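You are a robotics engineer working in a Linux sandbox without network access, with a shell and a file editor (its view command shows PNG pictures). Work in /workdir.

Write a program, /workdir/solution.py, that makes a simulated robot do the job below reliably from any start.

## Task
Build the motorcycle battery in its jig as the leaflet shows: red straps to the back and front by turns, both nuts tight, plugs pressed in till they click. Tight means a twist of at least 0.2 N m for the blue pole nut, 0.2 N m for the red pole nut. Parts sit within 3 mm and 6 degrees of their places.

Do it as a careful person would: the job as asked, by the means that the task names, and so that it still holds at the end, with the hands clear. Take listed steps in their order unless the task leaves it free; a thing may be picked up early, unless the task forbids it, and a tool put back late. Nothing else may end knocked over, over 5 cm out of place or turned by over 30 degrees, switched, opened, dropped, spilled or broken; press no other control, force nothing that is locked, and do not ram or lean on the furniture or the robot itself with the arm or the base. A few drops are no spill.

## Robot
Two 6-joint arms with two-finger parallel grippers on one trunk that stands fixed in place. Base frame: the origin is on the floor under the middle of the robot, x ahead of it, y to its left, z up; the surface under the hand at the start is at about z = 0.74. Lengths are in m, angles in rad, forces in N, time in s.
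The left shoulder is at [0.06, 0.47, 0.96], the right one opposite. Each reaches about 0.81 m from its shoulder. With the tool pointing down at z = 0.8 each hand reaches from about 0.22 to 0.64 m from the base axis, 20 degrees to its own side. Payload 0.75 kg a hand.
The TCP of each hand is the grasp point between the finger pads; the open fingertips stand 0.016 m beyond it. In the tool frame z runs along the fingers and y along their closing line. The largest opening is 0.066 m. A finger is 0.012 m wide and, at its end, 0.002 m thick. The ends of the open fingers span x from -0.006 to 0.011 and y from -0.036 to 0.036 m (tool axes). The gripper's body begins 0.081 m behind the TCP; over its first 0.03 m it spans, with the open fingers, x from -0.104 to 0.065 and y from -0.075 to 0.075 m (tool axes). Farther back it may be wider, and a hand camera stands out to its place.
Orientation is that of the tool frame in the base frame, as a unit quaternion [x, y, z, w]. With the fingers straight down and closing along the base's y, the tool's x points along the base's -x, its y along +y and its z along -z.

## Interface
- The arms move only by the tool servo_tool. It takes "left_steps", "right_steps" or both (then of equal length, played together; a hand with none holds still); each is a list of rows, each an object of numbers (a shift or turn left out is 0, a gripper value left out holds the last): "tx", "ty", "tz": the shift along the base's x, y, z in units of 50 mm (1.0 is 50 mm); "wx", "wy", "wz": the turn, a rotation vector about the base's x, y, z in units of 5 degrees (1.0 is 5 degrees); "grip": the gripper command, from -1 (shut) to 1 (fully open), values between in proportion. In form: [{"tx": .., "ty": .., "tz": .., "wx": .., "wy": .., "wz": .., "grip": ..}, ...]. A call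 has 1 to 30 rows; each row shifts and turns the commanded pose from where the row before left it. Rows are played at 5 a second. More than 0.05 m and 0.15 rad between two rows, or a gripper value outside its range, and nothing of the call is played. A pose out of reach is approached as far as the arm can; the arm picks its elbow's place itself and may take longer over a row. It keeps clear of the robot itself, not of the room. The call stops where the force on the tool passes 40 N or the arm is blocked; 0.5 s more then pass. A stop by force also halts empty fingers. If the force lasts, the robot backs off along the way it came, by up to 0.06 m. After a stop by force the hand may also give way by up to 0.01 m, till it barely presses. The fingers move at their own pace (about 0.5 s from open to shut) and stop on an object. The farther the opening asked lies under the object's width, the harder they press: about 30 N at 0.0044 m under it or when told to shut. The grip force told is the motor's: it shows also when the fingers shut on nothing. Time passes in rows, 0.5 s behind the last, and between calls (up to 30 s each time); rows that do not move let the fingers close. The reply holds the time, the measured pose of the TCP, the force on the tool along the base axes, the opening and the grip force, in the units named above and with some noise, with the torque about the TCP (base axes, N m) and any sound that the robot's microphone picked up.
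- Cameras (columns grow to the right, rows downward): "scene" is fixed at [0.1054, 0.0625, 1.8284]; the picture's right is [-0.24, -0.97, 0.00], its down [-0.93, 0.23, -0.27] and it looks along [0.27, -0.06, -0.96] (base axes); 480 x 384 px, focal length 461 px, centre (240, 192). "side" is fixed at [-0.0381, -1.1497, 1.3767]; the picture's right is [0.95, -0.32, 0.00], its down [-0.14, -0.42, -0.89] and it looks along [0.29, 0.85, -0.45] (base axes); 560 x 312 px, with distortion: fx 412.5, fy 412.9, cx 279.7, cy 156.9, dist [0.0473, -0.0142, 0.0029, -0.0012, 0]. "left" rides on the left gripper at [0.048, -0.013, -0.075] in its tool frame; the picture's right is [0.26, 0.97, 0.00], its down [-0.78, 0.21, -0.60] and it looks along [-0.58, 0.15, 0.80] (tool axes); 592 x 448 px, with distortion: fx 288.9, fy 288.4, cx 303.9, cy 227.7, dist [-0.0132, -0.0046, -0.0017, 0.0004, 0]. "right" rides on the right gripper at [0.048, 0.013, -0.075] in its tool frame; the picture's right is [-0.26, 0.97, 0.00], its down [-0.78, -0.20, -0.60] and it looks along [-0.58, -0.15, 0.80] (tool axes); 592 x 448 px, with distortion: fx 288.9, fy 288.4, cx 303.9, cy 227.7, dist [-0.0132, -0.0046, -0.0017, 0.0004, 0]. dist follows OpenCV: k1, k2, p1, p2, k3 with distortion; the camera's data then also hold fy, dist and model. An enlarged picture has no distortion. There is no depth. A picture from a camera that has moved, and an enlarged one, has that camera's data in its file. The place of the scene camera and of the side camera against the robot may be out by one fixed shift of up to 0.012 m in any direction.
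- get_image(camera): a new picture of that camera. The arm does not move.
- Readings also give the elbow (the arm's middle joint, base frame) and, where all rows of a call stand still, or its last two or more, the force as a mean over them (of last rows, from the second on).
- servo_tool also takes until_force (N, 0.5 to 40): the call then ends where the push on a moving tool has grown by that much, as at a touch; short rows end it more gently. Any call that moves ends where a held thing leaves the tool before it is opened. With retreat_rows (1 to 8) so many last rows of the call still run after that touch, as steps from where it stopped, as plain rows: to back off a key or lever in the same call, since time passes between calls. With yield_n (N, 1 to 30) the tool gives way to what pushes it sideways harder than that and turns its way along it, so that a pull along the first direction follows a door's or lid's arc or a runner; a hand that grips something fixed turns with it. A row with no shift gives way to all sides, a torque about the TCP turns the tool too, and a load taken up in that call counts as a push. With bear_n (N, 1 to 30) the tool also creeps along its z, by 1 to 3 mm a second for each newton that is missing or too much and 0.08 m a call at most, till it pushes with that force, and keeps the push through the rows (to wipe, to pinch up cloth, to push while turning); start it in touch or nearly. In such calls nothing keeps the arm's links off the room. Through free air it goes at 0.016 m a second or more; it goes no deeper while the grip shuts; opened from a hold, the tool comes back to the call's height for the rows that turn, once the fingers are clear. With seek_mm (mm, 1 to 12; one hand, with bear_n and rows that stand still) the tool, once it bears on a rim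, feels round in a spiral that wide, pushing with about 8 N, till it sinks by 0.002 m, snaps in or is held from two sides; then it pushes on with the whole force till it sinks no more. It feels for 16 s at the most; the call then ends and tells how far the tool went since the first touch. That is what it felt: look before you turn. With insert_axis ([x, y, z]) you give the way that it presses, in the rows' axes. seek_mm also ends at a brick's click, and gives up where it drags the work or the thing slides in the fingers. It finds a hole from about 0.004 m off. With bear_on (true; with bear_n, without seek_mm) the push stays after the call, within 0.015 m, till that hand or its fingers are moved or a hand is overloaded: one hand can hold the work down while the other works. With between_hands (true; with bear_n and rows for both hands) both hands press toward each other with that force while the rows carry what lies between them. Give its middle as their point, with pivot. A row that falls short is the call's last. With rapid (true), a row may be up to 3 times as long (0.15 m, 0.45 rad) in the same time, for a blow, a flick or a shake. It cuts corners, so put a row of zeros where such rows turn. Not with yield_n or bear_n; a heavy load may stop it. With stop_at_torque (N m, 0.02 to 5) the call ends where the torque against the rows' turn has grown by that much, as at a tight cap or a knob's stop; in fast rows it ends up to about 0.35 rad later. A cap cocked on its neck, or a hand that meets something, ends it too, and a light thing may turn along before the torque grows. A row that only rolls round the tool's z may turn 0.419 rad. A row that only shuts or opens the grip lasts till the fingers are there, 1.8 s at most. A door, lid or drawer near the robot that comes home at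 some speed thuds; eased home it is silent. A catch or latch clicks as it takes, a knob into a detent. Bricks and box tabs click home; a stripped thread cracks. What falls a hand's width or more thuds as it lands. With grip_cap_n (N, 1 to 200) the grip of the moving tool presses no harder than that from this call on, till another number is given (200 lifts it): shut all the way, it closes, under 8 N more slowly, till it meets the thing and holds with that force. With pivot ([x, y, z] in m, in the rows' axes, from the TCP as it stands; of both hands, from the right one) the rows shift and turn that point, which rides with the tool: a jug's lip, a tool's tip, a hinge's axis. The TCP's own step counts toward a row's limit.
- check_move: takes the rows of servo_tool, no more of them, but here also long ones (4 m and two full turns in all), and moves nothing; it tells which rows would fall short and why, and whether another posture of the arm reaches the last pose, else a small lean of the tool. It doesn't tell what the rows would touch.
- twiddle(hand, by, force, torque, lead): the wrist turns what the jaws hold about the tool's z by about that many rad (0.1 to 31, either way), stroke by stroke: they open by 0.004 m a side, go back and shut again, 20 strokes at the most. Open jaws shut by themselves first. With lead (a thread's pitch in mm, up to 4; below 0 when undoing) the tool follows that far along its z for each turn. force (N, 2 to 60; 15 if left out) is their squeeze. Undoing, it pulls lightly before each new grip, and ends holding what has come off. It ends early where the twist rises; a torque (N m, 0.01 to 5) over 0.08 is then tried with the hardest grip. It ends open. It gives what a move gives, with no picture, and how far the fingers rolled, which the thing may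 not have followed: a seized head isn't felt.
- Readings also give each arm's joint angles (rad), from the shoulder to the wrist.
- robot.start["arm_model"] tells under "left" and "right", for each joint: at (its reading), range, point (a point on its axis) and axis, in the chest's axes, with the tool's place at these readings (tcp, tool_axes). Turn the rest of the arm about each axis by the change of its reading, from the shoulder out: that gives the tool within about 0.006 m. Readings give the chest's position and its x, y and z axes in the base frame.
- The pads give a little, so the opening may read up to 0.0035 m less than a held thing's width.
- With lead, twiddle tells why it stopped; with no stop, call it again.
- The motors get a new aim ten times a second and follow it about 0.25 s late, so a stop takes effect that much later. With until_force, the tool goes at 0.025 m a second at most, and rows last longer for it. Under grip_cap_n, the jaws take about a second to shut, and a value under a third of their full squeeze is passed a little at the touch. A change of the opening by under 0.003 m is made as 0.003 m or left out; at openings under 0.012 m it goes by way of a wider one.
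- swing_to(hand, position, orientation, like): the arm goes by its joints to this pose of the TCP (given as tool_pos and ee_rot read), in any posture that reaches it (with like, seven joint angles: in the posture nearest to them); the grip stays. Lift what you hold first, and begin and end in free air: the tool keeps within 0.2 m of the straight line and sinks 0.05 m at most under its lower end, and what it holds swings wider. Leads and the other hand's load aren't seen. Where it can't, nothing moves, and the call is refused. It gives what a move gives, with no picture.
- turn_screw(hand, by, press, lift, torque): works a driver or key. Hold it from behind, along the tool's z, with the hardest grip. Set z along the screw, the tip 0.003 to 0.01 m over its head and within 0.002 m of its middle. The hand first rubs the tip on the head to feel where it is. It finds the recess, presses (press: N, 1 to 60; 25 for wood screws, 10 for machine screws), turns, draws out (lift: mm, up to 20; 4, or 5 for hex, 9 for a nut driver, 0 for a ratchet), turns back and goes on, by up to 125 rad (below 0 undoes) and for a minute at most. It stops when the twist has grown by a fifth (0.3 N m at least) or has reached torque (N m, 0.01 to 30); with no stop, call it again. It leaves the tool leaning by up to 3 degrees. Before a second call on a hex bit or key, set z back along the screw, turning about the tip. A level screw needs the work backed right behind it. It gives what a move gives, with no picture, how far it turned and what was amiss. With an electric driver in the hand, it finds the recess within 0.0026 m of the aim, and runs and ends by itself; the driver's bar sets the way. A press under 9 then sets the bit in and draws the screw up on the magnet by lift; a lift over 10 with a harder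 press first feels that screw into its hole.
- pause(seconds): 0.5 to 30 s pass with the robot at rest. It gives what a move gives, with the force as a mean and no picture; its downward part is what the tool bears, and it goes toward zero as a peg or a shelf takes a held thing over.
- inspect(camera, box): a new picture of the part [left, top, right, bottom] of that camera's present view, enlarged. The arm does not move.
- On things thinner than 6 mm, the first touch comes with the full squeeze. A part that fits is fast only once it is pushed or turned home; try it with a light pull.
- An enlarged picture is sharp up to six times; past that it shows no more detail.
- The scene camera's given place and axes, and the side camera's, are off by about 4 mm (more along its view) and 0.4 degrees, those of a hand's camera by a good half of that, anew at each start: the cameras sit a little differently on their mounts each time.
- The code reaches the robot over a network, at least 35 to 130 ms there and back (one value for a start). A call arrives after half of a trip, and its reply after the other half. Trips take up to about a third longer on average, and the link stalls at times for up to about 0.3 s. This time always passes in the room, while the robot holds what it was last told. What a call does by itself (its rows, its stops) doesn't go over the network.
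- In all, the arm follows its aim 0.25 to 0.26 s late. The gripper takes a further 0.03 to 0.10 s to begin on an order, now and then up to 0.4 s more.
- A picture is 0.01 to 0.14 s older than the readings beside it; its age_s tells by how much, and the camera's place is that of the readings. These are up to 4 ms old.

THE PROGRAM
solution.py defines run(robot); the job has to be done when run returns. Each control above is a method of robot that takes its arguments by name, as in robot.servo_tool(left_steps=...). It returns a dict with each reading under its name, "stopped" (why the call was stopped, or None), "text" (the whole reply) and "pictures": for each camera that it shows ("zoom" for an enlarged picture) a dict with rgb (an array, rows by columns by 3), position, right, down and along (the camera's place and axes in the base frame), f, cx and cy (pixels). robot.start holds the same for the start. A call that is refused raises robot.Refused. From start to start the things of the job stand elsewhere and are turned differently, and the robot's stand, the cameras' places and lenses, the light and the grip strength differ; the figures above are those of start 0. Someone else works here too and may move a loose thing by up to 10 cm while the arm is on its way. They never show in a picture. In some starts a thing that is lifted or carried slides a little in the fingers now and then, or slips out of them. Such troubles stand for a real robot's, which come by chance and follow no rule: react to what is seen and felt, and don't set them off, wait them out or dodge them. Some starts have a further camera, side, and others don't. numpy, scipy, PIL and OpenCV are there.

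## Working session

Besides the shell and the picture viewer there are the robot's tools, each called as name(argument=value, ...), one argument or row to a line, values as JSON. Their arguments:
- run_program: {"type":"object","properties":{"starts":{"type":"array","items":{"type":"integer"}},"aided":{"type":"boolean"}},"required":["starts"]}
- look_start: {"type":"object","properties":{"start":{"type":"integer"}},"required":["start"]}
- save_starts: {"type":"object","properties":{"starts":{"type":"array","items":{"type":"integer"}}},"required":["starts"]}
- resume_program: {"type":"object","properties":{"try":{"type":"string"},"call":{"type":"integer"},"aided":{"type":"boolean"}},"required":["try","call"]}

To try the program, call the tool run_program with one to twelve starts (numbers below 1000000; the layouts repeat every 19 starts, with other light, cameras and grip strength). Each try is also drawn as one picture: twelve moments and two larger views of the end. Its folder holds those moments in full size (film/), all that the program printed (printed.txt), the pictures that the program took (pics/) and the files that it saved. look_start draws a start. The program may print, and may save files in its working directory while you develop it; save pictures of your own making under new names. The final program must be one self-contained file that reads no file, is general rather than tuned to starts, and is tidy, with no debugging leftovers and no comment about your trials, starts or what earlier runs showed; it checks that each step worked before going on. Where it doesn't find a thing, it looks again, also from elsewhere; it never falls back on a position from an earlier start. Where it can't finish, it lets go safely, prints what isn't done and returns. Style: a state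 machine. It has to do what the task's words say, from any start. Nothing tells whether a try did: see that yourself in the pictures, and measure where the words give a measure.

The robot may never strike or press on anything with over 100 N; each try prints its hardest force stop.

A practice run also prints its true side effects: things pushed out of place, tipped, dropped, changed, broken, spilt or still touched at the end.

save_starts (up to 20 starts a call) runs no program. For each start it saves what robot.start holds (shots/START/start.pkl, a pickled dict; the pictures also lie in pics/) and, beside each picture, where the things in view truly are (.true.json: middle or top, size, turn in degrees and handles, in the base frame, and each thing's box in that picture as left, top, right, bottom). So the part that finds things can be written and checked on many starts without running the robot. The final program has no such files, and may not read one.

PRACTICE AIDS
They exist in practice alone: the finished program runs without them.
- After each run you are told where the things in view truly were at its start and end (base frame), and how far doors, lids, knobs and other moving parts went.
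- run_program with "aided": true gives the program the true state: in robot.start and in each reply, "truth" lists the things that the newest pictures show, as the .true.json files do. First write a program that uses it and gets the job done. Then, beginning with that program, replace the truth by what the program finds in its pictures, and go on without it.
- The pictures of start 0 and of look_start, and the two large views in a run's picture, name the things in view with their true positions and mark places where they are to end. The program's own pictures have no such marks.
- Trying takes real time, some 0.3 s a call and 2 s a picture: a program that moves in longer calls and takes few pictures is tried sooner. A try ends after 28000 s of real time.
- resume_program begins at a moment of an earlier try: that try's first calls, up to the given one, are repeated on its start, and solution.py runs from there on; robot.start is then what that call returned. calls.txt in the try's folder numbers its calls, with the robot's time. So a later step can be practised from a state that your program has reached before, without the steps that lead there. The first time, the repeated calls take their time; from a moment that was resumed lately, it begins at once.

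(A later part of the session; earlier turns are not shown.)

```bash
cd /workdir && cat src/s4_models.py src/s5_look.py
```

```text
# ---------------------------------------------------------------- what things look like

FINGERTIP = np.array([3.3, 0, 15.6]) * MM       # middle of the fingers' ends, in the tool's axes

# The case stands on the table with its front toward -x and the minus end toward +y.
CASE_X, CASE_Y, RIM, CASE_FLOOR = 36.75 * MM, 70.25 * MM, 107.5 * MM, 10.5 * MM
JIG_X, JIG_Y, JIG_TOP = 59.5 * MM, 99.5 * MM, 6 * MM
CELL_Y = (2.5 - np.arange(6)) * 23 * MM


@functools.lru_cache(32)
def finger_solids(opening):
    sections = ((15.6, -1.6, 8.3, 0, 1.6), (-32, -19, 20, 4, 24), (-50, -27, 27, 5, 26), (-80, -18, 18, 8, 26))
    return [Solid([(x * MM, side * (opening / 2 + y * MM), z * MM)
                   for z, x0, x1, y0, y1 in sections for x in (x0, x1) for y in (y0, y1)])
            for side in (-1, 1)]


def hand_shape(opening):
    """The outline of the fingertips as the hand's own camera sees it."""
    shape = Shape()
    for side in (-1, 1):
        back, front, outer, back_up, outer_up = (
            (x * MM, side * (opening / 2 + y * MM), z * MM) for x, y, z in
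            ((-1.6, 0, 15.6), (8.3, 0, 15.6), (8.3, 1.6, 15.6), (-11.6, 2.7, -13), (11.3, 9.9, -1.1)))
        shape.line(back, front, (0, side, -1), DARK, 10)
        shape.line(back, back_up, (0, side, 0), DARK, 16)
        shape.line(outer, outer_up, (-1, 0, 0), DARK, 12)
    return shape


def hand_shadow(opening):
    shape = Shape()
    for solid in finger_solids(opening):
        shape.add(solid)
    return shape


def case_shape():
    shape = Shape()
    shape.rectangle((-CASE_X, CASE_X), (-CASE_Y, CASE_Y), RIM, BRIGHT, (24, 46))
    for y in CELL_Y:
        shape.rectangle((-34.25 * MM, 34.25 * MM), (y - 10.25 * MM, y + 10.25 * MM), RIM, DARK, (14, 4))
    for x, y in itertools.product((-CASE_X, CASE_X), (-CASE_Y, CASE_Y)):
        shape.line((x, y, 0.032), (x, y, RIM), (-x, -y, 0), ANY, 20)
    shape.rectangle((-JIG_X, JIG_X), (-JIG_Y, JIG_Y), JIG_TOP, BRIGHT, (30, 50))
    for y, kind in ((53.5 * MM, BLUE), (-53.5 * MM, RED)):
        shape.circle(np.array([-CASE_X, y, 80.3 * MM]), 9.5 * MM, kind, 16, rot_y(np.pi / 2))
    shape.add(box((-CASE_X, -CASE_Y, 0), (CASE_X, CASE_Y, RIM)))
    shape.add(box((-JIG_X, -JIG_Y, 0), (JIG_X, JIG_Y, JIG_TOP)))
    for end in (-1, 1):
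        shape.add(box((-0.024, end * CASE_Y, 0), (0.024, end * (CASE_Y + 0.013), 0.026)))
        for y in (-0.043, 0.043):
            shape.add(box((end * CASE_X, y - 0.011, 0), (end * (CASE_X + 0.013), y + 0.011, 0.026)))
    return shape


# Every part has its origin in the middle of its foot. A group has its red strap toward +x.
STRAP_X, POST_TOP = 19 * MM, 141 * MM


def post_shape():
    """The brass end of a post, with the origin in its top."""
    shape = Shape()
    shape.body([polygon(0, 0, z * MM, r * MM, 20) for z, r in ((-13, 4), (-1.5, 4), (0, 3.1))], YELLOW, 1, (10, 1))
    shape.circle(np.zeros(3), 3.1 * MM, ANY, 12)
    return shape


def group_shape(post):
    """Post is +1 for one on the red strap, -1 for one on the grey strap, 0 for none."""
    shape = Shape((post_shape(), frame((post * STRAP_X, 0, POST_TOP)))) if post else Shape()
    shape.body([oblong((-32.8, 32.8), (-6.7, 6.7), z) * MM for z in (0, 90)], BLUE, (14, 0, 14, 0), 18)
    for y in ((-9, -7.3), (7.3, 9)):
        shape.body([oblong((-31, 31), y, z) * MM for z in (0, 87)], NOT_BLUE, (16, 0, 16, 0), 18)
    for side, lug in ((1, 5), (-1, 9)):
        layers = [oblong((side * 19 - 5.7 + c, side * 19 + 5.7 - c), (c - 7.7, 7.7 - c), z) * MM
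                  for z, c in ((96.6, 0), (107, 0), (108, 1))]
        shape.outline(layers, RED if side > 0 else ANY, 5, (4, 0))
        shape.add(Solid(layers))
        shape.add(box(np.array([side * 19 - 5, -lug, 86]) * MM, np.array([side * 19 + 5, lug, 97]) * MM))
    if post:
        shape.circle(np.array([post * STRAP_X, 0, 110 * MM]), 7.5 * MM, BRIGHT)
        shape.add(column(post * STRAP_X, 0, 7.5 * MM, 108 * MM, 110 * MM))
        shape.add(column(post * STRAP_X, 0, 4 * MM, 110 * MM, 128 * MM))
    return shape


COVER_TOP, RIDGE_TOP, RIDGE_X = 24 * MM, 36 * MM, 21 * MM


def cover_shape():
    """It lies as on the case: the ridge toward +x, the minus end toward +y."""
    shape = Shape()
    shape.body([oblong((-40.5, 40.5), (-74, 74), z) * MM for z in (0, 24)], DARK, (14, 24, 14, 24), 4)
    shape.rectangle((8 * MM, 34 * MM), (-74 * MM, 74 * MM), RIDGE_TOP, ANY, (4, 24))
    shape.add(box((8 * MM, -74 * MM, COVER_TOP), (34 * MM, 74 * MM, RIDGE_TOP)))
    for y in CELL_Y:
        shape.circle(np.array([RIDGE_X, y, RIDGE_TOP]), 5.2 * MM, DARK, 14)
    for end, kind in ((1, BLUE), (-1, RED)):
        shape.circle(np.array([-STRAP_X, end * CELL_Y[0], COVER_TOP]), 5.15 * MM, DARK, 14)
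        shape.circle(np.array([-STRAP_X, end * 34.4 * MM, COVER_TOP]), 9 * MM, kind)
    return shape


def ring_shape(radius, bore, height, kind):
    shape = Shape()
    shape.body([polygon(0, 0, z * MM, radius * MM, 32) for z in (0, height)], kind, 1, 4)
    for z in (0, height):
        shape.circle(z * MM * UP, radius * MM, ANY, 24)
        shape.circle(z * MM * UP, bore * MM, DARK, 24)
    return shape


def nut_shape(kind):
    """A twelve-sided head on a round collar."""
    shape = Shape()
    head = [polygon(0, 0, z * MM, 12.5 * MM, 12) @ rot_z(15 * DEG) for z in (4, 15)]
    shape.body(head, kind, 3, 4)
    shape.body([polygon(0, 0, z * MM, 8 * MM) for z in (0, 6)], ANY, 1, 3)
    for a, b in zip(head[1], np.roll(head[1], -1, 0)):
        shape.line(a, b, -(a + b) * (1, 1, 0), ANY, 3)
    shape.circle(np.zeros(3), 8 * MM, ANY, 24)
    for z in (0, 15):
        shape.circle(z * MM * UP, 4.2 * MM, DARK, 24)
    return shape


def plug_shape():
    shape = Shape()
    shape.body([polygon(0, 0, z * MM, r * MM, 32) for z, r in ((11, 8.8), (23.2, 8.8), (24, 8))], YELLOW, 1, (6, 0))
    shape.body([polygon(0, 0, z * MM, r * MM, 16) for z, r in ((0, 3.3), (3, 4.8), (14, 4.8))], ANY, 1, (2, 6))
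    for z, radius, count in ((24, 8, 24), (11, 8.8, 24), (0, 3.3, 12)):
        shape.circle(z * MM * UP, radius * MM, ANY, count)
    return shape


def leaflet_shape():
    """The origin is in the middle of its lower edge."""
    corners = np.array([(0, -210, 2), (0, 210, 2), (156, 210, 270), (156, -210, 270)]) * MM
    face = unit(np.array([-270, 0, 156]))
    shape = Shape()
    for a, b in zip(corners, np.roll(corners, -1, 0)):
        shape.line(a, b, corners.mean(0) - (a + b) / 2, BRIGHT, 40, (face, -face))
    shape.add(Solid([corners, corners * (1, 1, 0) + (0.002, 0, 0)]))
    return shape


CASE, LEAFLET, POST = case_shape(), leaflet_shape(), post_shape()

# What a part is supplied in: its foot's height there, and about that foot the holder and what hides the part.
Holder = namedtuple('Holder', 'height solid screen')
RACK = Holder(6 * MM, box((-0.04, -0.024, -0.006), (0.04, 0.024, 0.026)), box((-0.04, -0.011, -0.006), (0.04, 0.011, 0.07)))
TRAY = Holder(7 * MM, box((-0.02, -0.02, -0.007), (0.02, 0.02, 0.0105)), box((-0.02, -0.02, -0.007), (0.02, 0.02, 0.01)))


class Grip:
    """Where the fingertips take a part and how wide it is there; sizes are in mm and angles in degrees.

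    turns and slides: the ways in which a hand may hold it; squeeze: the force in N; pad: where, across
    the fingertip, it is held; swings: whether the part swings upright when it is held lightly there;
    by_ends: whether the fingers close along the part's upright axis.
    """

    def __init__(self, point, width, turns=range(0, 360, 15), slides=(0,), squeeze=200, pad=3.3, swings=False,
                 by_ends=False):
        self.point, self.width, self.squeeze = np.array(point) * MM, width * MM, squeeze
        self.holds = np.array(list(itertools.product(turns, slides))) * (DEG, MM)
        self.pad = np.r_[pad * MM, FINGERTIP[1:]]
        self.swings, self.by_ends = swings, by_ends

    def grasp(self, turn, slide, lean):
        """The tool's pose in the part's axes. A leaning finger puts its lower corner to the point."""
        R = hand_axes(turn, lean) @ rot_z(self.by_ends * np.pi / 2)
        corner = 0 if self.by_ends else 5 * MM * abs(np.sin(lean))
        return frame(self.point + (0, slide, corner) + 4.5 * MM * R[:, 2] * (1, 1, 0) - R @ self.pad, R)


BY_STRAPS = Grip((0, 0, 94.5), 49.6, (90, -90), swings=True)
BY_PLATES = Grip((0, 0, 66), 18, (0, 180))


class Kind:
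    """A sort of part; sizes are in mm and angles in degrees.

    mark: the colour and place of a patch by which it is first noticed; sides: how it may lie, as
    turns from upright; spin: see Shape.
    """

    def __init__(self, name, shape, grip, mark, sides=((0, 90, 0),), holder=None, spin=0):
        self.name, self.shape, self.grip, self.round = name, shape, grip, spin is not None
        self.colour, self.mark = mark[0], np.array(mark[1:]) * MM
        self.sure = 0.6 if self.round else 0.46        # the score from which a fit is trusted
        self.cloud = shape.cloud()
        self.middle = (self.cloud.min(0) + self.cloud.max(0)) / 2
        self.rests = [np.eye(4)] + [self.laid(side) for side in sides]
        self.leanings = [self.laid((0, tilt, 0)) for tilt in (22, 45, 67, 112, 135, 157) if self.round]
        self.end_grip = Grip(self.middle / MM, 2 * self.middle[2] / MM, squeeze=grip.squeeze, by_ends=True)
        self.holder, self.supplied = holder, Shape((shape, np.eye(4)))
        if holder:
            self.supplied.add(holder.screen)
        shape.spin = self.supplied.spin = spin * DEG if self.round else None

    def laid(self, turn):
        """The pose in which it touches the ground when it is turned from upright."""
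        pose = frame(R=rot(np.array(turn) * DEG)) @ frame(-self.middle)
        return raised(pose, -apply(pose, self.cloud)[:, 2].min())

    def grip_at(self, pose):
        """A group that lies on its narrow side cannot be taken by its straps."""
        return BY_PLATES if self.grip is BY_STRAPS and abs(pose[2, 0]) > 0.7 else self.grip


MINUS, PLAIN, PLUS = (
    Kind(name, group_shape(post), BY_STRAPS, (RED, 19, 0, 104), ((90, 0, 0), (-90, 0, 0), (0, 90, 0), (0, -90, 0)), RACK, None)
    for name, post in (('minus end group', -1), ('plate group', 0), ('plus end group', 1)))
COVER = Kind('cover', cover_shape(), Grip((21, 0, 26.5), 26, (90, -90), (0, 23, -23, 46, -46)),
             (RED, -19, -34.4, 24), (), spin=None)
SEAL = Kind('seal', ring_shape(10.5, 4.5, 8, GREEN), Grip((0, 0, 2), 21, squeeze=9), (GREEN, 0, 0, 4))
BUSH = Kind('bush', ring_shape(8.5, 4.4, 9, YELLOW), Grip((0, 0, 2.5), 17), (YELLOW, 0, 0, 4.5))
BLUE_NUT, RED_NUT = (
    Kind(name, nut_shape(colour), Grip((0, 0, 5), 24.2, pad=1), (colour, 0, 0, 10), ((0, 90, 0), (0, 180, 0)), spin=15)
    for name, colour in (('blue nut', BLUE), ('red nut', RED)))
PLUG = Kind('plug', plug_shape(), Grip((0, 0, 14.5), 17.6), (YELLOW, 0, 0, 17), ((0, 90, 0), (0, 180, 0)), TRAY)
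GROUPS, NUTS = (MINUS, PLAIN, PLUS), (BLUE_NUT, RED_NUT)
KINDS = GROUPS + NUTS + (COVER, SEAL, BUSH, PLUG)


# ---------------------------------------------------------------- the leaflet's steps

COVER_SEAT = frame((0, 0, 101 * MM))
POST_END = CASE_FLOOR + POST_TOP
PITCH = 1.25 * MM
TIGHT = 0.33            # N m at the wrist, with a margin over what the leaflet asks
FIRM = 0.28             # this does as well if it is read several times, as when the fingers begin to slip

# seat: the part's place in the case's axes; entry: its height over the seat when it first meets
# what guides it; depth: how far it must sink from there to be in; catch: how far off it still goes in.
Step = namedtuple('Step', 'name kind seat entry depth catch')


def leaflet_steps(far_end):
    """The plugs go in from the far end of their row on, so that the hand never passes over one."""
    steps = [Step(f'{kind.name} in cell {cell + 1}', kind, frame((0, CELL_Y[cell], CASE_FLOOR), rot_z(cell % 2 * np.pi)),
                  RIM - CASE_FLOOR, 6 * MM, 2 * MM)
             for kind, cell in ((MINUS, 0), (PLAIN, 2), (PLAIN, 4), (PLAIN, 1), (PLAIN, 3), (PLUS, 5))]
    steps.append(Step('cover', COVER, COVER_SEAT, 29 * MM, 6 * MM, 2 * MM))
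    for kinds, height, depth in (((SEAL, SEAL), 125, 3.5), ((BUSH, BUSH), 133, 3.5), (NUTS, 142, 4)):
        steps += [Step(f'{kind.name} on the {pole} post', kind, frame((-STRAP_X, y, height * MM)),
                       POST_END - height * MM, depth * MM, 1.5 * MM)
                  for kind, pole, y in zip(kinds, ('minus', 'plus'), CELL_Y[[0, 5]])]
    return steps + [Step(f'plug in cell {cell + 1}', PLUG, frame((RIDGE_X, CELL_Y[cell], 126 * MM)), 11 * MM, 5 * MM, 1.7 * MM)
                    for cell in np.argsort(-far_end * CELL_Y)]


# ---------------------------------------------------------------- looking

class SceneCamera:
    def __init__(self, robot):
        self.robot, self.name = robot, 'scene'

    def camera(self):
        return told_pose(self.robot.start['pictures']['scene'])


def look(eye, points=None):
    """A picture from a hand or the scene camera, enlarged to these points if any are given."""
    whole = View(eye.robot.start['pictures'][eye.name], eye.camera())
    if points is not None:
        u = np.clip(whole.pixels(np.reshape(points, (-1, 3))), 0, whole.size)
        half = whole.size / 2 * max(1 / 5, ((np.ptp(u, axis=0) + 24) / whole.size).max())
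    if points is None or half[0] > 0.4 * whole.size[0]:
        picture = eye.robot.get_image(camera=eye.name)['pictures'][eye.name]
    else:
        middle = np.clip((u.min(0) + u.max(0)) / 2, half, whole.size - half)
        corners = [int(round(v)) for v in (*(middle - half), *(middle + half))]
        picture = eye.robot.inspect(camera=eye.name, box=corners)['pictures']['zoom']
    view = View(picture, eye.camera())
    if isinstance(eye, Arm):
        view.blockers.append((hand_shadow(eye.opening), eye.tool(), 1.2 * MM))
    return view


def around(shape, pose, spare):
    """Points that span a shape with some room to spare."""
    points = apply(pose, shape.rows[:, :3])
    return np.concatenate([points + spare * np.array(side) for side in itertools.product((-1, 1), repeat=3)])


def seen_from(arm, pose):
    """Covariance, in a thing's own axes, of where it shows given the doubt about the camera."""
    return carried(inverse(pose) @ frame(arm.camera()[:3, 3]), arm.camera_covariance())


def resting(kind, pose, level, height, tilt, turn):
    """Covariance, in its own axes, of a part's pose from the doubts in mm and degrees along the world's."""
    return carried(frame(kind.middle, pose[:3, :3].T),
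                   spread(np.array([level, level, height]) * MM, np.array([tilt, tilt, turn]) * DEG))


def refind(view, part, reach):
    """Fits a part near its pose. It is taken to lie as it did unless it clearly rests on something else."""
    flat, propped = (view.search(part.shape, [part.pose], resting(part.kind, part.pose, 6, height, tilt, 6), reach)
                     for height, tilt in ((1.2, 0.7), (6, 6)))
    ray = view.camera[:3, 3] - apply(propped.pose, part.kind.middle)
    sunk = max(TABLE - apply(propped.pose, part.kind.cloud)[:, 2].min(), 0)
    propped = propped._replace(pose=moved(propped.pose, ray / ray[2] * sunk))
    change = difference(propped.pose, flat.pose)
    if abs(change[2]) < 4 * MM and np.linalg.norm(change[3:5]) < 3 * DEG:
        return max(flat, propped, key=lambda fit: fit.evidence)._replace(pose=flat.pose)
    return propped._replace(evidence=propped.evidence - 3) if propped.score > flat.score + 0.1 else flat


def sort_group(view, part, kinds=GROUPS):
    """Settles which of the groups a part is, by its post, and where its red strap is; tells whether it was right."""
    covariance = resting(part.kind, part.pose, 1, 1, 1, 1)

    def merit(kind, half_turns):
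        pose = part.pose @ frame(R=rot_z(half_turns * np.pi))
        fit = view.fit(Part(kind, None, part.supplied).shape, pose, covariance, pose)
        return fit.evidence + 4 * (kind is part.kind and not half_turns)

    was = part.kind
    part.kind, half_turns = max(itertools.product(kinds, (0, 1)), key=lambda choice: merit(*choice))
    part.pose = part.pose @ frame(R=rot_z(half_turns * np.pi))
    return part.kind is was and not half_turns


def on_table(xs, ys, yaws):
    return [frame((x, y, TABLE), rot_z(yaw * DEG)) for x, y, yaw in itertools.product(xs, ys, yaws)]


def find_case(scene):
    level = spread((0.05, 0.05, 0.0005), (0.002, 0.002, 0.1))
    poses = on_table(np.arange(0.33, 0.7, 0.08), np.arange(-0.24, 0.33, 0.08), range(-24, 25, 8))
    rough = look(scene).search(CASE, poses, level, 0.05, count=8)
    return look(scene, around(CASE, rough.pose, 0.03)).search(CASE, [rough.pose], level, 0.03, count=6)


def find_leaflet(eye, case):
    view = look(eye)
    view.blockers.append((CASE, case, 0))
    poses = on_table(case[0, 3] + np.arange(0.12, 0.35, 0.07), case[1, 3] + np.arange(-0.21, 0.22, 0.07), range(-27, 28, 3))
    return view.search(LEAFLET, poses, spread((0.05, 0.05, 0.002), (0.002, 0.01, 0.05)), 0.045, count=8)


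def find_fingers(arm):
    """Measures how the camera sits on the hand from the fingertips in its picture; gives a score too."""
    shape, tool = hand_shape(arm.opening), arm.camera() @ inverse(arm.mount)
    view = look(arm, around(shape, tool, 2 * MM))
    view.blockers = []
    fit = view.search(shape, [tool], carried(frame(arm.mount[:3, 3]), spread(2.5 * MM, 0.25 * DEG)), 6 * MM)
    return fit.score, inverse(fit.pose) @ view.camera


def sight_case(arm, case):
    """Looks at the case and adds what that tells about the arm to its calibration."""
    if len(arm.sightings) < 2:
        view = look(arm)
        fit = view.search(CASE, [case], seen_from(arm, case), 0.07, np.arange(-9, 10, 3) * DEG, (0.93, 1, 1.07), 6)
    else:
        view = look(arm, around(CASE, case, 0))
        fit = view.search(CASE, [case], seen_from(arm, case), 0.03 if len(arm.sightings) < 5 else 0.015, count=4)
    if fit.score > 0.4:
        camera = case @ inverse(fit.pose) @ view.camera
        covariance = carried(moved(case, -camera[:3, 3]), np.linalg.inv(fit.information + np.eye(6)))
        arm.sightings.append((arm.q, camera, covariance))
        arm.calibrate()


def lookouts(arm, case, aims, random):
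    """Safe and easy poses of the tool in which its camera has one of the aims clear of the fingers."""
    sight = unit(np.array([-0.27, -0.1 * arm.side, 1]))
    for aim in aims:
        eye = np.array([random.uniform(0.18, case[0, 3] + 0.08), -arm.side * random.uniform(-0.15, 0.5),
                        random.uniform(0.97, 1.12)])
        ray, level = unit(aim - eye), rot_z(random.uniform(-1.7, 1.7))[:, 1]
        if np.linalg.norm(aim - eye) < 0.48 and ray[2] < -0.5:
            R = Rotation.align_vectors([ray, level], [sight, (0, 1, 0)], weights=(1000, 1))[0].as_matrix()
            tool = frame(eye - R @ arm.lens[:3, 3], R)
            if tool[2, 3] > 0.965 and tool[0, 3] > 0.2 and tool[2, 1] ** 2 < 0.4 and arm.strain(tool) < 0.7:
                yield tool


def calibration_poses(arm, case, random):
    """Yields, one after the other, the views of the case that tell most about the arm."""
    aim = case[:3, 3] + 0.07 * UP
    poses = list(lookouts(arm, case, [aim] * 1700, random))
    senses = np.array([arm.sensitivity(arm.joints_for(tool)) for tool in poses])
    distances = np.array([np.linalg.norm(tool[:3, 3] - aim) for tool in poses])
    while poses:
        gain = np.linalg.slogdet(senses @ arm.doubt @ senses.transpose(0, 2, 1) + spread(0.6 * MM, 0.15 * DEG))[1]
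        effort = [np.abs(difference(tool, arm.tool())[3:]).max() for tool in poses]
        best = np.argmax(gain - 0.4 * np.array(effort) - distances * (20 if len(arm.sightings) < 2 else 3))
        senses, distances = np.delete(senses, best, 0), np.delete(distances, best)
        yield poses.pop(best)


def survey_poses(arms, table, near, random):
    """Yields the arm and pose that best show what has not been seen yet, most of all near a point."""
    spots = table.case[:3, 3] + list(itertools.product(np.arange(-0.22, 0.33, 0.025), np.arange(-0.6, 0.6, 0.025), [0.01]))
    wanted = np.exp(-(np.linalg.norm((spots - near)[:, :2] / (0.25, 0.5), axis=1)) ** 2)
    choices, qualities = [], []
    for arm in arms:
        view = View(arm.robot.start['pictures'][arm.name])
        for tool in lookouts(arm, table.case, random.choice(spots, 2000), random):
            if tool[2, 2] < -0.75:
                view.camera = tool @ arm.lens
                view.blockers = [(hand_shadow(MAX_OPENING), tool, 2 * MM), (CASE, table.case, 0.01), (LEAFLET, table.leaflet, 0)]
                steep = unit(view.camera[:3, 3] - spots)[:, 2]
                choices.append((arm, tool))
                qualities.append(view.sees(spots, 25) * np.clip((steep - 0.6) / 0.25, 0, 1))
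    while True:
        best = np.argmax(np.dot(qualities, wanted))
        wanted *= 1 - 0.85 * qualities.pop(best)
        yield choices.pop(best)


def ways_to_lie(kind, level, in_pocket):
    """Whether it is in its holder, its pose, how much that may be off in height and tilt, and how odd it is."""
    if in_pocket:
        yield True, frame((0, 0, TABLE + kind.holder.height)), 1, 0.5, 0
    for height in {TABLE, level if kind.round else TABLE}:
        for rest in kind.rests[in_pocket:]:
            yield False, raised(rest, height), 1, 0.5, 2 * bool(tilt_of(rest) or kind.holder)
        for rest in kind.leanings:
            yield False, raised(rest, height), 4, 8, 5


def explanations(view, table, pixel, colour, level):
    """For each kind and way of lying, the part that best explains a patch of colour, its fit and how odd it is."""
    for kind in (kind for kind in KINDS if kind.colour == colour and kind not in (MINUS, PLUS)):
        in_pocket = bool(kind.holder) and table.has_pocket(
            kind.holder, view.on_level(pixel, TABLE + kind.holder.height + kind.mark[2]), kind.mark[0])
        for supplied, rest, height, tilt, oddness in ways_to_lie(kind, level, in_pocket):
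            mark = view.on_level(pixel, apply(rest, kind.mark)[2])
            if in_plain_view(view, mark):
                lever = np.linalg.norm((apply(rest, kind.cloud) - apply(rest, kind.mark))[:, :2], axis=1).max()
                count = 20 * np.sin(tilt_of(rest)) + 1 if kind.round else max(24, lever / MM)
                poses = [frame(mark, rot_z(yaw) @ rest[:3, :3]) @ frame(-kind.mark)
                         for yaw in np.linspace(0, 2 * np.pi, int(count), endpoint=False)]
                part = Part(kind, None, supplied)
                fit = view.search(part.shape, poses, resting(kind, rest, 6, height, tilt, 8), 7 * MM)
                part.pose = fit.pose
                yield part, fit, oddness


def in_plain_view(view, point):
    return (0.15 < point[0] < 0.85 and abs(point[1]) < 0.7 and unit(view.camera[:3, 3] - point)[2] > 0.45
            and view.sees(point[None] + 3 * MM * np.r_[np.eye(3)[:2], -np.eye(3)[:2]], 8).all())


def scan(eye, table, missing, leeway):
    """Adds the missing parts that show from here to the table; the leeway admits poorer fits."""
    def doubt(rival):
        part, fit, oddness = rival
        return oddness + 6 * (part.kind.round and part.kind not in missing()) - fit.evidence

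    view = look(eye)
    fingers, relief = view.blockers, Relief(table.obstacles(), 3 * MM)
    size = 0.018 * view.focal[0] / (view.camera[2, 3] - TABLE)
    for colour in (RED, GREEN, BLUE, YELLOW):
        known = [apply(part.pose, part.kind.cloud) for part in table.parts if part.kind.round and part.kind.colour == colour]
        for pixel in view.patches(colour, size, known):
            if not any(kind.colour == colour for kind in missing()):
                break
            if table.explains(view, pixel, colour):
                continue
            view.blockers = fingers + table.blockers()
            rivals = [rival for rival in explanations(view, table, pixel, colour, relief.level(view, pixel))
                      if rival[1].score > 0.3]
            if not rivals:
                continue
            first = min(rivals, key=doubt)[0]
            close = look(eye, around(first.shape, first.pose, 0.04 if first.kind is PLAIN else 0.012))
            close.blockers += table.blockers()
            part, fit, _ = min(((part, refind(close, part, 4 * MM), oddness)
                                for part, _, oddness in sorted(rivals, key=doubt)[:10]), key=doubt)
            part.pose = fit.pose
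            if part.kind is PLAIN:
                kinds = [kind for kind in GROUPS if kind in missing()]
                posts = apply(part.pose, [(x, 0, POST_TOP) for x in (-STRAP_X, STRAP_X)])
                if not kinds or len(kinds) > 1 and not close.sees(posts).all():
                    continue
                sort_group(close, part, kinds)
            if fit.score > part.kind.sure - leeway and fit.evidence > 12 and part.kind in missing() and table.has_room_for(part):
                table.parts.append(part)
```

```bash
cd /workdir && cat src/s3_vision.py; cat dev/w.py dev/skip.py dev/x31.py dev/x33.py dev/off.py dev/build.sh
```

```text
# ---------------------------------------------------------------- matching shapes to pictures

ANY, BRIGHT, DARK, RED, BLUE, YELLOW, GREEN, NOT_GREEN, NOT_BLUE = range(9)

PAD = 80

# score: the share of a shape's edges that is found; evidence also grows with their number.
Fit = namedtuple('Fit', 'pose score evidence information')


def channels(rgb):
    """What is higher inside an edge of each kind than outside it."""
    r, g, b = rgb[..., 0], rgb[..., 1], rgb[..., 2]
    total = r + g + b + 0.2
    light = 0.35 * np.log(total)
    green = (2 * g - r - b) / total
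    blue = (b - r) / total
    return np.stack([light, light, -light, (r - np.maximum(g, b)) / total, blue,
                     1.3 * (0.65 * r + 0.35 * g - b) / total, green, -green, -blue], -1)


class Shape:
    """Points on the edges of a thing, and the solids with which it hides them.

    A row holds a point, the edge's direction, the way into the thing, the kind of edge and
    two face normals: the edge shows where just one of those faces is turned to the eye.
    A round thing has a spin: how far it may have to be turned about its axis to fit.
    """

    def __init__(self, *placed):
        self.rows = np.zeros((0, 16))
        self.solids = []
        self.spin = None
        for shape, pose in placed:
            rows = shape.rows.copy()
            rows[:, :3] = apply(pose, rows[:, :3])
            for k in (3, 6, 10, 13):
                rows[:, k:k + 3] = rows[:, k:k + 3] @ pose[:3, :3].T
            self.rows = np.r_[self.rows, rows]
            self.solids += [(solid, back @ inverse(pose)) for solid, back in shape.solids]

    def add(self, solid):
        self.solids.append((solid, np.eye(4)))

    def line(self, a, b, inward, kind, count, faces=(UP, -UP)):
        a, b = np.array(a, float), np.array(b, float)
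        t = (np.arange(count)[:, None] + 1) / (count + 1)
        rest = np.r_[unit(b - a), inward, kind, faces[0], faces[1]]
        self.rows = np.r_[self.rows, np.c_[a + (b - a) * t, np.tile(rest, (count, 1))]]

    def rectangle(self, x, y, z, kind, counts):
        for k in (0, 1):
            self.line((x[0], y[k], z), (x[1], y[k], z), (0, 1 - 2 * k, 0), kind, counts[0])
            self.line((x[k], y[0], z), (x[k], y[1], z), (1 - 2 * k, 0, 0), kind, counts[1])

    def circle(self, centre, radius, kind, count=20, axes=np.eye(3)):
        for d in polygon(0, 0, 0, 1, count) @ axes.T:
            along = np.cross(axes[:, 2], d) * MM
            self.line(centre + radius * d - along, centre + radius * d + along, -d, kind, 1)

    def outline(self, layers, kind, around=1, upward=3):
        """The silhouette of a convex body given as polygons, one above the other."""
        layers = np.array(layers)
        ahead = np.roll(layers, -1, 1)
        sides = unit(np.cross(ahead[:-1] - layers[:-1], layers[1:] - layers[:-1]))
        ends = np.broadcast_to(UP, sides[:1].shape)
        faces = np.r_[-ends, sides, ends]
        around = np.broadcast_to(around, layers.shape[1])
        upward = np.broadcast_to(upward, len(sides))
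        for i, j in np.ndindex(layers.shape[:2]):
            pair = faces[i, j], faces[i + 1, j]
            self.line(layers[i, j], ahead[i, j], -pair[0] - pair[1], kind, around[j], pair)
            if i < len(sides):
                pair = sides[i, j - 1], sides[i, j]
                self.line(layers[i, j], layers[i + 1, j], -pair[0] - pair[1], kind, upward[i], pair)

    def body(self, layers, kind, around=1, upward=3):
        self.outline(layers, kind, around, upward)
        self.add(Solid(layers))

    def cloud(self):
        return np.concatenate([apply(inverse(back), solid.cloud()) for solid, back in self.solids])

    def hides(self, points, eye, margin):
        hidden = np.zeros(len(points), bool)
        for solid, back in self.solids:
            hidden |= solid.hides(apply(back, points), apply(back, eye), margin)
        return hidden


class View:
    """One picture, freed of distortion, with its camera's pose in the world."""

    def __init__(self, picture, camera=None):
        self.focal = np.array([picture['f'], picture.get('fy', picture['f'])])
        self.centre = np.array([picture['cx'], picture['cy']]) - 0.5
        rgb = picture['rgb']
        if 'dist' in picture:
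            matrix = np.r_[np.c_[np.diag(self.focal), self.centre], [[0, 0, 1]]]
            rgb = cv2.undistort(rgb, matrix, np.array(picture['dist'], float))
        self.image = rgb.astype(np.float32) / 255
        self.size = np.array(rgb.shape[1::-1])
        self.camera = told_pose(picture) if camera is None else camera
        self.blockers = []
        self.known_slopes = {}

    def pixels(self, points):
        X = apply(inverse(self.camera), points)
        return X[..., :2] / np.maximum(X[..., 2:], 1e-4) * self.focal + self.centre

    def scale(self, point):
        """Pixels to the metre at a point."""
        return self.focal[0] / np.linalg.norm(point - self.camera[:3, 3])

    def on_level(self, pixels, z):
        """Where the rays through these pixels meet the level z."""
        flat = (np.asarray(pixels) - self.centre) / self.focal
        rays = np.concatenate([flat, np.ones_like(flat[..., :1])], -1) @ self.camera[:3, :3].T
        return self.camera[:3, 3] + rays * (z - self.camera[2, 3]) / rays[..., 2:]

    def sees(self, points, border=4):
        u = self.pixels(points)
        seen = ((u > border) & (u < self.size - 1 - border)).all(-1)
        for shape, pose, margin in self.blockers:
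            back = inverse(pose)
            seen[seen] = ~shape.hides(apply(back, points[seen]), apply(back, self.camera[:3, 3]), margin)
        return seen

    def showing(self, shape, pose):
        """Which of the shape's edge points can be seen."""
        eye = apply(inverse(pose), self.camera[:3, 3])
        rows = shape.rows
        toward = unit(eye - rows[:, :3])
        shown = (toward * rows[:, 10:13]).sum(1) * (toward * rows[:, 13:16]).sum(1) < 0
        shown[shown] = self.sees(apply(pose, rows[shown, :3]))
        shown[shown] = ~shape.hides((rows[:, :3] + 0.7 * MM * toward)[shown], eye, -0.2 * MM)
        return shown

    def normals(self, rows, pose):
        u, along, inside = (self.pixels(apply(pose, rows[:, :3] + 1e-4 * d))
                            for d in (0, rows[:, 3:6], rows[:, 6:9]))
        across = unit(along - u)[:, ::-1] * (-1, 1)
        return u, across * np.where((across * (inside - u)).sum(1) < 0, -1, 1)[:, None]

    def match(self, u, across, kinds, reach):
        """For each point the distance to the likeliest edge across it, and that edge's weight."""
        steps = np.arange(-np.ceil(reach) - 4, np.ceil(reach) + 5)
        profile = 0
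        for aside in (-1.5, 0, 1.5):
            at = (u + aside * across[:, ::-1] * (-1, 1))[:, None] + across[:, None] * steps[:, None]
            profile += cv2.remap(self.image, np.float32(at), None, cv2.INTER_LINEAR,
                                 borderMode=cv2.BORDER_REPLICATE) / 3
        slopes = gaussian_filter1d(channels(profile), 0.9, axis=1, order=1, mode='nearest')
        slopes[..., ANY] = np.sqrt(slopes[..., ANY] ** 2 + 0.5 * (slopes[..., [RED, BLUE, GREEN]] ** 2).sum(-1))
        each = np.arange(len(u))
        g = slopes[each, :, kinds]
        peaks = (g >= np.roll(g, 1, 1)) & (g > np.roll(g, -1, 1)) & (g > 0.004) & (np.abs(steps) <= reach + 1)
        merit = peaks * np.sqrt(np.clip(g, 0, 0.06)) * np.exp(-(steps / reach) ** 2)
        best = np.clip(merit.argmax(1), 1, len(steps) - 2)
        a, b, c = (g[each, best + k] for k in (-1, 0, 1))
        distance = steps[best] + np.clip(0.5 * (a - c) / np.minimum(a - 2 * b + c, -1e-9), -1, 1)
        return distance, peaks[each, best] * np.clip(b / 0.02, 0, 1)

    def jacobian(self, rows, pose, across):
        """Pixels across each edge for a twist of the thing in its own axes."""
        T = inverse(self.camera) @ pose
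        X = apply(T, rows[:, :3])
        scaled = across * self.focal / X[:, 2:]
        g = np.c_[scaled, -(scaled * X[:, :2]).sum(1) / X[:, 2]] @ T[:3, :3]
        return np.c_[g, np.cross(rows[:, :3], g)]

    def fit(self, shape, expected, covariance, pose):
        """Pulls the shape onto the picture's edges, beginning at a pose."""
        blur = float(np.clip(self.scale(pose[:3, 3]) / 4000, 1, 2))
        prior = np.linalg.inv(covariance + 1e-12 * np.eye(6))
        if shape.spin is not None:
            prior = block_diag(np.linalg.inv(covariance[:5, :5]), (shape.spin + 1e-4) ** -2)
        for turn, reach in enumerate(blur * np.array([8, 6, 4, 3, 2, 2])):
            if turn in (0, 2):
                rows = shape.rows[self.showing(shape, pose)]
            if len(rows) < 10:
                return Fit(expected, 0.0, -np.inf, np.zeros((6, 6)))
            u, across = self.normals(rows, pose)
            distance, weight = self.match(u, across, rows[:, 9].astype(int), reach)
            J = self.jacobian(rows, pose, across)
            pull = prior @ untwist(inverse(expected) @ pose)
            step = np.zeros(6)
            for width in (reach, reach / 2, max(0.6 * blur, reach / 4)):
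                w = 0.3 * weight / (1 + ((distance - J @ step) / width) ** 2) ** 2 / blur ** 2
                information = J.T @ (J * w[:, None])
                step = np.linalg.solve(information + prior, J.T @ (w * distance) - pull)
            pose = pose @ twist(step)
        hits = weight * np.exp(-((distance - J @ step) / blur) ** 2)
        if shape.spin is not None:
            pose = pose @ frame(R=rot_z(-untwist(inverse(expected) @ pose)[5]))
        return Fit(pose, hits.mean(), (hits - 0.3).sum(), information)

    def slopes(self, cell):
        """The slopes of each channel, down and to the right, in the picture made so many times smaller."""
        if cell not in self.known_slopes:
            small = channels(cv2.GaussianBlur(self.image, (0, 0), max(1.0, 0.7 * cell))[::cell, ::cell])
            self.known_slopes[cell] = [np.pad(g.transpose(2, 0, 1), ((0, 0), (PAD, PAD), (PAD, PAD)))
                                       for g in np.gradient(small, axis=(0, 1))]
        return self.known_slopes[cell]

    def guesses(self, shape, pose, reach, rolls, scales):
        """The merits and poses at which the shape, shifted in the picture by up to reach pixels, meets most edges."""
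        rows = shape.rows[self.showing(shape, pose)]
        count = len(rows)
        if count < 10:
            return []
        rows = rows[::count // 300 + 1]
        kinds = rows[:, 9].astype(int)
        u, across = self.normals(rows, pose)
        cell = max(1, round(reach / 16))
        m = int(reach / cell) + 1
        down, right = (sliding_window_view(g, (2 * m + 1,) * 2, (1, 2)) for g in self.slopes(cell))
        middle = u.mean(0)
        X = apply(inverse(self.camera) @ pose, rows[:, :3].mean(0))
        found = []
        for roll, scale in itertools.product(rolls, scales):
            R = rot_z(roll)[:2, :2]
            x, y = np.round(((u - middle) @ R.T * scale + middle) / cell).astype(int).T + PAD - m
            nx, ny = np.float32(R @ across.T)[..., None, None]
            slope = nx * right[kinds, y, x] + ny * down[kinds, y, x]
            slope[kinds == ANY] = np.abs(slope[kinds == ANY])
            merit = (np.clip(slope, -0.01, 0.03).mean(0) - 0.004) * np.sqrt(count)
            peaks = np.argwhere(merit == cv2.dilate(merit, np.ones((5, 5))))
            for y, x in sorted(peaks, key=lambda peak: -merit[tuple(peak)])[:3]:
                ray = unit(np.r_[X[:2] / X[2] + cell * np.array([x - m, y - m]) / self.focal, 1])
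                change = frame(R=rot(np.cross(unit(X), ray))) @ frame(X * (1 / scale - 1), rot(unit(X) * roll))
                found.append((merit[y, x], self.camera @ change @ inverse(self.camera) @ pose))
        return found

    def search(self, shape, poses, covariance, reach, rolls=(0,), scales=(1,), count=3):
        """The best fit within reach, in metres, of any of some poses."""
        guesses = [(merit, pose, start) for pose in poses for merit, start in
                   self.guesses(shape, pose, reach * self.scale(apply(pose, shape.rows[:, :3].mean(0))), rolls, scales)]
        starts = [guess[1:] for guess in sorted(guesses, key=lambda guess: -guess[0])[:count]]
        return max((self.fit(shape, pose, covariance, start @ frame(R=rot_z(spin)))
                    for pose, start in starts + [(poses[0], poses[0])] for spin in {0, shape.spin or 0}),
                   key=lambda fit: fit.evidence)

    def patches(self, colour, size, known):
        """The middles of patches of a colour that are about so many pixels across, the clearest first.

        What some known clouds of points cover is left out.
        """
        r, g, b = np.moveaxis(self.image, -1, 0)
        tint = {RED: r - np.maximum(g, b) - np.maximum(g - b, 0), GREEN: g - np.maximum(r, b),
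                BLUE: b - np.maximum(r, g), YELLOW: np.minimum(r, g) - b - np.abs(r - g) / 2}[colour] / (r + g + b + 0.2)
        for cloud in known:
            cv2.fillConvexPoly(tint, cv2.convexHull(np.int32(np.clip(self.pixels(cloud), -1, self.size))), 0)
        near = cv2.GaussianBlur(tint, (0, 0), size / 4)
        merit = np.minimum(near, near - cv2.GaussianBlur(tint, (0, 0), size))
        peaks = np.argwhere((merit == cv2.dilate(merit, np.ones((int(size) | 1,) * 2))) & (merit > 0.02))
        return [peak[::-1] for peak in sorted(peaks, key=lambda peak: -merit[tuple(peak)])]


def told_pose(picture):
    u, _, v = np.linalg.svd(np.c_[picture['right'], picture['down'], picture['along']])
    return frame(picture['position'], u @ v)


# ---- dev only
import resource, pickle, time, sys, re, glob, traceback
np.set_printoptions(precision=4, suppress=True, linewidth=200)
REC=[]; NPIC=[0]; LOG=[None]; JOB=[None]
def note(*a):
    if LOG[0]: LOG[0].f.write('# '+' '.join(map(str,a))+'\n'); LOG[0].f.flush()
def mmdeg(d): return np.r_[np.round(d[:3]*1000,1),np.round(d[3:]/DEG,1)]
def draw(view,shape,pose):
    im=np.uint8(view.image*255); rows=shape.rows[view.showing(shape,pose)]
    for p in view.pixels(apply(pose,rows[:,:3])): cv2.circle(im,tuple(np.int32(np.round(p*16))),14,(255,0,255),-1,cv2.LINE_AA,4)
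    return im
def short(t):
    for a,b in(('the force on the tool changed by as much as was asked','force'),("; the commanded pose now lies on the row's line, as far along as the tool got",''),(r' \((left|right) hand\)',''),('; the commanded pose is now the measured one','')): t=re.sub(a,b,t)
    return t[:400]
class Logged:
    def __init__(s,robot): s.r=robot; s.start=robot.start; s.Refused=robot.Refused; s.f=open('log.txt','w'); s.n=0; s.last=None; LOG[0]=s
    def __getattr__(s,name):
        def call(**k):
            s.n+=1
            rep=getattr(s.r,name)(**k)
            if 'truth' in rep and rep.get('pictures'): s.last=rep['truth']
            h='left' if 'left_steps' in k or k.get('hand')=='left' else 'right'
            kk=' '.join('%s=%s'%(a[:7],b) for a,b in k.items() if not a.endswith('_steps') and a!='pivot')
            if h+'_steps' in k:
                rows=k[h+'_steps']; tot=[sum(r.get(a,0) for r in rows)*m for a,m in zip(('tx','ty','tz','wx','wy','wz'),(50,50,50,5,5,5))]
                kk+=' g%.2f'%rows[0]['grip'] if 'grip' in rows[0] else ' %dx%s'%(len(rows),np.round(tot,1).tolist())
                extra=short(' '.join(l for l in rep['text'].split('\n') if not l.startswith(('left_','right_','time_s','chest')) and 'joints allow' not in l))
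                s.f.write('%d %.0f %s %s | %s F%s T%s o%.1f | %s | q%s\n'%(s.n,rep['time_s'],h[0],kk,np.round(np.array(rep[h+'_tool_pos'])*1000,1).tolist(),rep[h+'_contact_force'],rep[h+'_torque'][2],rep[h+'_opening']*1000,extra,rep[h+'_joint angles']))
                if 'crack' in extra or 'out of reach' in extra or 'blocked' in extra or '40' in extra: print('  !',s.n,extra[:150])
            s.f.flush()
            return rep
        return call
NAMES={MINUS:'minus end group',PLAIN:'small plate group',PLUS:'plus end group',COVER:'small battery cover',SEAL:'post seal',BUSH:'terminal bush',BLUE_NUT:'blue pole nut',RED_NUT:'red pole nut',PLUG:'filler plug'}
def true_of(kind,pose):
    T=[t for t in LOG[0].last or [] if t['name']==NAMES[kind]]; m=apply(pose,kind.middle)
    if not T: return ''
    t=min(T,key=lambda t:np.linalg.norm(t['centre']-m)); return 'true %s tilt %s off %s'%(t['centre'],t['tilt'],np.round((m-t['centre'])*1000))
_search=View.search
def _logged_search(view,shape,poses,covariance,*a,**k):
    fit=_search(view,shape,poses,covariance,*a,**k)
    f=sys._getframe(1); who=f.f_code.co_name
    while who in('<genexpr>','refind'): f=f.f_back; who=f.f_code.co_name
    if who=='explanations' or who=='scan' and fit.score<0.5 or who in('sight_case','find_fingers') and fit.score>0.5: 
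        if who not in('explanations','scan'): note(who,'%.2f'%fit.score,mmdeg(difference(fit.pose,poses[0])))
        return fit
    kind=([q for q in KINDS if shape in(q.shape,q.supplied)]+[None])[0]
    NPIC[0]+=1; t='%03d %s %s %.2f %d'%(NPIC[0],who,kind.name if kind else '',fit.score,max(fit.evidence,-99))
    note(t,mmdeg(difference(fit.pose,poses[0])),true_of(kind,fit.pose) if kind else '')
    im=draw(view,shape,fit.pose); cv2.putText(im,t,(4,18),0,0.7,(0,0,0),4); cv2.putText(im,t,(4,18),0,0.7,(255,255,0),2)
    cv2.imwrite('f%03d.jpg'%NPIC[0],im[...,::-1],[1,80])
    if not hasattr(view,'jpg'): view.jpg=cv2.imencode('.jpg',np.uint8(view.image*255+.5),[1,97,cv2.IMWRITE_JPEG_SAMPLING_FACTOR,cv2.IMWRITE_JPEG_SAMPLING_FACTOR_444])[1]
    hand=JOB[0].move.arm if JOB[0] and JOB[0].move and JOB[0].move.arm else None
    REC.append(dict(tag=t,jpg=view.jpg,focal=view.focal,centre=view.centre,camera=view.camera,tool=hand and hand.tool(),opening=hand and hand.opening,expected=poses[0],covariance=covariance,pose=fit.pose))
    return fit
View.search=_logged_search
def _wrap(cls,name,show):
    old=getattr(cls,name)
    def new(self,*a,**k):
        r=old(self,*a,**k); note(name,show(self,r,*a)); return r
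    setattr(cls,name,new)
_wrap(Hand,'tap',lambda s,r,t,st,i:'%s aim %s entry %.1f'%(np.round(r*1000,1),np.round((t-JOB[0].target)[:2,3]*1000,1),st.entry*1000))
_wrap(Hand,'push_home',lambda s,r,*a:'%.1f %s'%(r*1000,s.clicked))
_wrap(Hand,'push_till_click',lambda s,r,t:'%.1f %s'%(s.offset(t)[2]*1000,s.clicked))
_wrap(Hand,'reach_down',lambda s,r,t:'%s %s'%(r,np.round(s.offset(t)*1000,1)))
_wrap(Hand,'screw_on',lambda s,r,n,l,a,b,h:'%s lean %d %.1f..%.1f h %.1f'%(r,l/DEG,a,b,h*1000))
class Saver(pickle.Pickler):
    def persistent_id(s,o): return 'robot' if isinstance(o,Logged) else o.name if isinstance(o,Kind) else None
    def reducer_override(s,o):
        if isinstance(o,type) and o.__module__ not in sys.modules or isinstance(o,type) and globals().get(o.__name__) is o and o.__name__ in('Job','Hand','SceneCamera','Table','Part','Step','Move','State'): return eval,('0#'+o.__name__,)
        return NotImplemented
class Loader(pickle.Unpickler):
    def persistent_load(s,i): return LOG[0] if i=='robot' else [k for k in KINDS if k.name==i][0]
    def find_class(s,m,n): return (lambda t:globals()[t[2:]]) if n=='eval' else super().find_class(m,n)
def checkpoint(job,state):
    r=LOG[0]; start=dict(r.start,pictures={h:dict(p,rgb=np.broadcast_to(np.uint8(0),p['rgb'].shape).shape) for h,p in r.start['pictures'].items()})
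    with open('ck%04d.pkl'%r.n,'wb') as f: Saver(f).dump((r.n,start,job,state.name))
def restore(path):
    n,start,job,name=Loader(open(path,'rb')).load()
    for p in start['pictures'].values(): p['rgb']=np.zeros(p['rgb'],np.uint8)
    if LOG[0]: LOG[0].n=n; LOG[0].start=start
    return job,State[name],start
RESUME=None; STOP=None
def run(robot):
    robot=Logged(robot); t0=time.time(); counts=Counter()
    job,state=restore(RESUME)[:2] if RESUME else (Job(robot),State.FIND_FIXTURES); JOB[0]=job
    try:
        while state is not State.END:
            if state in(State.CHOOSE,State.SURVEY,State.TIGHTEN,State.FIT,State.CALIBRATE): checkpoint(job,state)
            if STOP and STOP(job,state): break
            note('==',robot.n,state.name,job.steps[0].name if job.steps else '','%.0fs cpu %.0f %dMB'%(time.time()-t0,time.process_time(),resource.getrusage(0).ru_maxrss/1024)); was=state; counts[state.name]+=1
            try: state=getattr(job,state.name.lower())()
            except (Lost,Blocked) as e: note('raised',repr(e)); state=State.LOST if isinstance(e,Lost) else State.BLOCKED
            if was is State.CHOOSE and state is State.PICK: m=job.move; note('move',m.arm.name,'lean %d cost %.1f'%(m.lean/DEG,m.cost),m.last,'tilt %d'%(tilt_of(m.part.pose)/DEG),'ends'*m.grip.by_ends,'wide'*bool(m.gap>0.013),m.part.pose[:3,3],m.target[:3,3])
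            if was is State.CALIBRATE:
                for a in job.hands: note(a.name,len(a.sightings),'rms',np.round(np.std([difference(c,a.camera(q)) for q,c,_ in a.sightings],0)*1000,2),np.round(a.lens[:3,3]*1000,1))
            if was is State.SURVEY: note('missing',{k.name:n for k,n in job.missing().items()})
    finally:
        pickle.dump(dict(rec=REC),open('data.pkl','wb')); print(dict(counts),'%.0f s'%(time.time()-t0))
_setback=Job.setback
def _logged_setback(s,what,state): note('SETBACK',what); s.setbacks+=1; return state
Job.setback=_logged_setback
INJECT=None; DICE=np.random.default_rng()
_close_on=Hand.close_on; _servo=Hand.servo
def _inj_close(s,part,*a):
    ok=_close_on(s,part,*a); s.budget=INJECT(JOB[0],part) if ok and INJECT else None
    return ok
def _inj_servo(s,rows,**k):
    if s.part is not None and getattr(s,'budget',None) is not None:
        for i,r in enumerate(rows):
            s.budget-=0.05*np.linalg.norm([r.get(a,0) for a in('tx','ty','tz')])
            if s.budget<0:
                s.budget=None; rows=[dict(r) for r in rows[:i+2]]; rows[i]['grip']=min(1,2*(s.opening+0.005)/MAX_OPENING-1)
                _servo(s,rows,**k); _servo(s,[{'grip':-1}]); s.lag=np.zeros(6)
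                note('DROP',s.part.kind.name,np.round(s.held_pose()[:3,3]-JOB[0].table.case[:3,3],3)); raise Lost
    return _servo(s,rows,**k)
Hand.close_on=_inj_close; Hand.servo=_inj_servo
_lost=Job.lost
def _logged_lost(job):
    hand,part=job.move.arm,job.move.part; r=_lost(job); p=part.pose[:3,3]
    v=look(job.scene,p*(1,1,0)+np.array([(-.16,-.16,.74),(.16,.16,.74),(-.16,.16,.74),(.16,-.16,.74)])); NPIC[0]+=1
    cv2.imwrite('f%03d.jpg'%NPIC[0],np.uint8(v.image*255)[...,::-1]); T=[t for t in LOG[0].last or [] if t['name']==NAMES[part.kind]]
    T=sorted(T,key=lambda t:(t['tilt']<3,np.linalg.norm((t['centre']-p)[:2])))[:1]
    text='lost f%d '%NPIC[0]+' '.join('%s tilt %s'%(np.round(t['centre']-job.table.case[:3,3],3),t['tilt']) for t in T); note(text)
    return r
Job.lost=_logged_lost

_choose=Job.choose
def choose(job):
    if job.steps and job.setbacks>job.SETBACKS: print('SKIP'); note('SKIP'); job.steps.pop(0); job.setbacks=0; return State.CHOOSE
    return _choose(job)
Job.choose=choose
Job.SETBACKS=8

def INJECT(job,part):
    if getattr(job.steps[0],'name',0) in DONE: return None
    DONE.add(job.steps[0].name); return DICE.uniform(0.06,0.45)
DONE=set(); Job.SETBACKS=4
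STOP=lambda job,state: job.steps and job.steps[0].kind is COVER
_missing=Job.missing
Job.missing=lambda s: Counter({k:n for k,n in _missing(s).items() if k in GROUPS or s.table.pockets is None})
_choose=Job.choose
def choose(job):
    if job.setbacks>job.SETBACKS: print('SKIP'); job.steps.pop(0); job.setbacks=0; return State.CHOOSE
    return _choose(job)
Job.choose=choose
_survey_poses=survey_poses
survey_poses=lambda arms,table,*a: itertools.islice(_survey_poses(arms,table,*a),14 if table.pockets is None else 4)

def INJECT(job,part):
    if job.steps[0].name in DONE: return None
    DONE.add(job.steps[0].name)
    if DICE.random()>(0.7 if part.kind is PLUG else 0.3): return None
    return DICE.uniform(0.008,0.03) if DICE.random()<(0.3 if part.kind is PLUG else 0.05) else DICE.uniform(0.03,0.36)
DONE=set()
exec(open('/workdir/dev/w.py').read().replace('# ---- dev only','exec(open("/workdir/dev/lib.py").read())'))
def load(path):
    job,state,start=restore('/workdir/runs/'+path+'.pkl')

    for h in job.hands: h.robot=Fake(start)
    return job
View.search=_search
def cks(run,a=0,b=9999): return [run+'/'+os.path.basename(f)[:-4] for f in sorted(glob.glob(f'/workdir/runs/{run}/ck*.pkl')) if a<=int(f[-8:-4])<=b]
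#!/bin/bash
cd /workdir; cat src/s[0-9]*.py > solution.py; for f in "$@"; do cat dev/$f >> solution.py; done; python3 -m py_compile solution.py && wc -l solution.py
```

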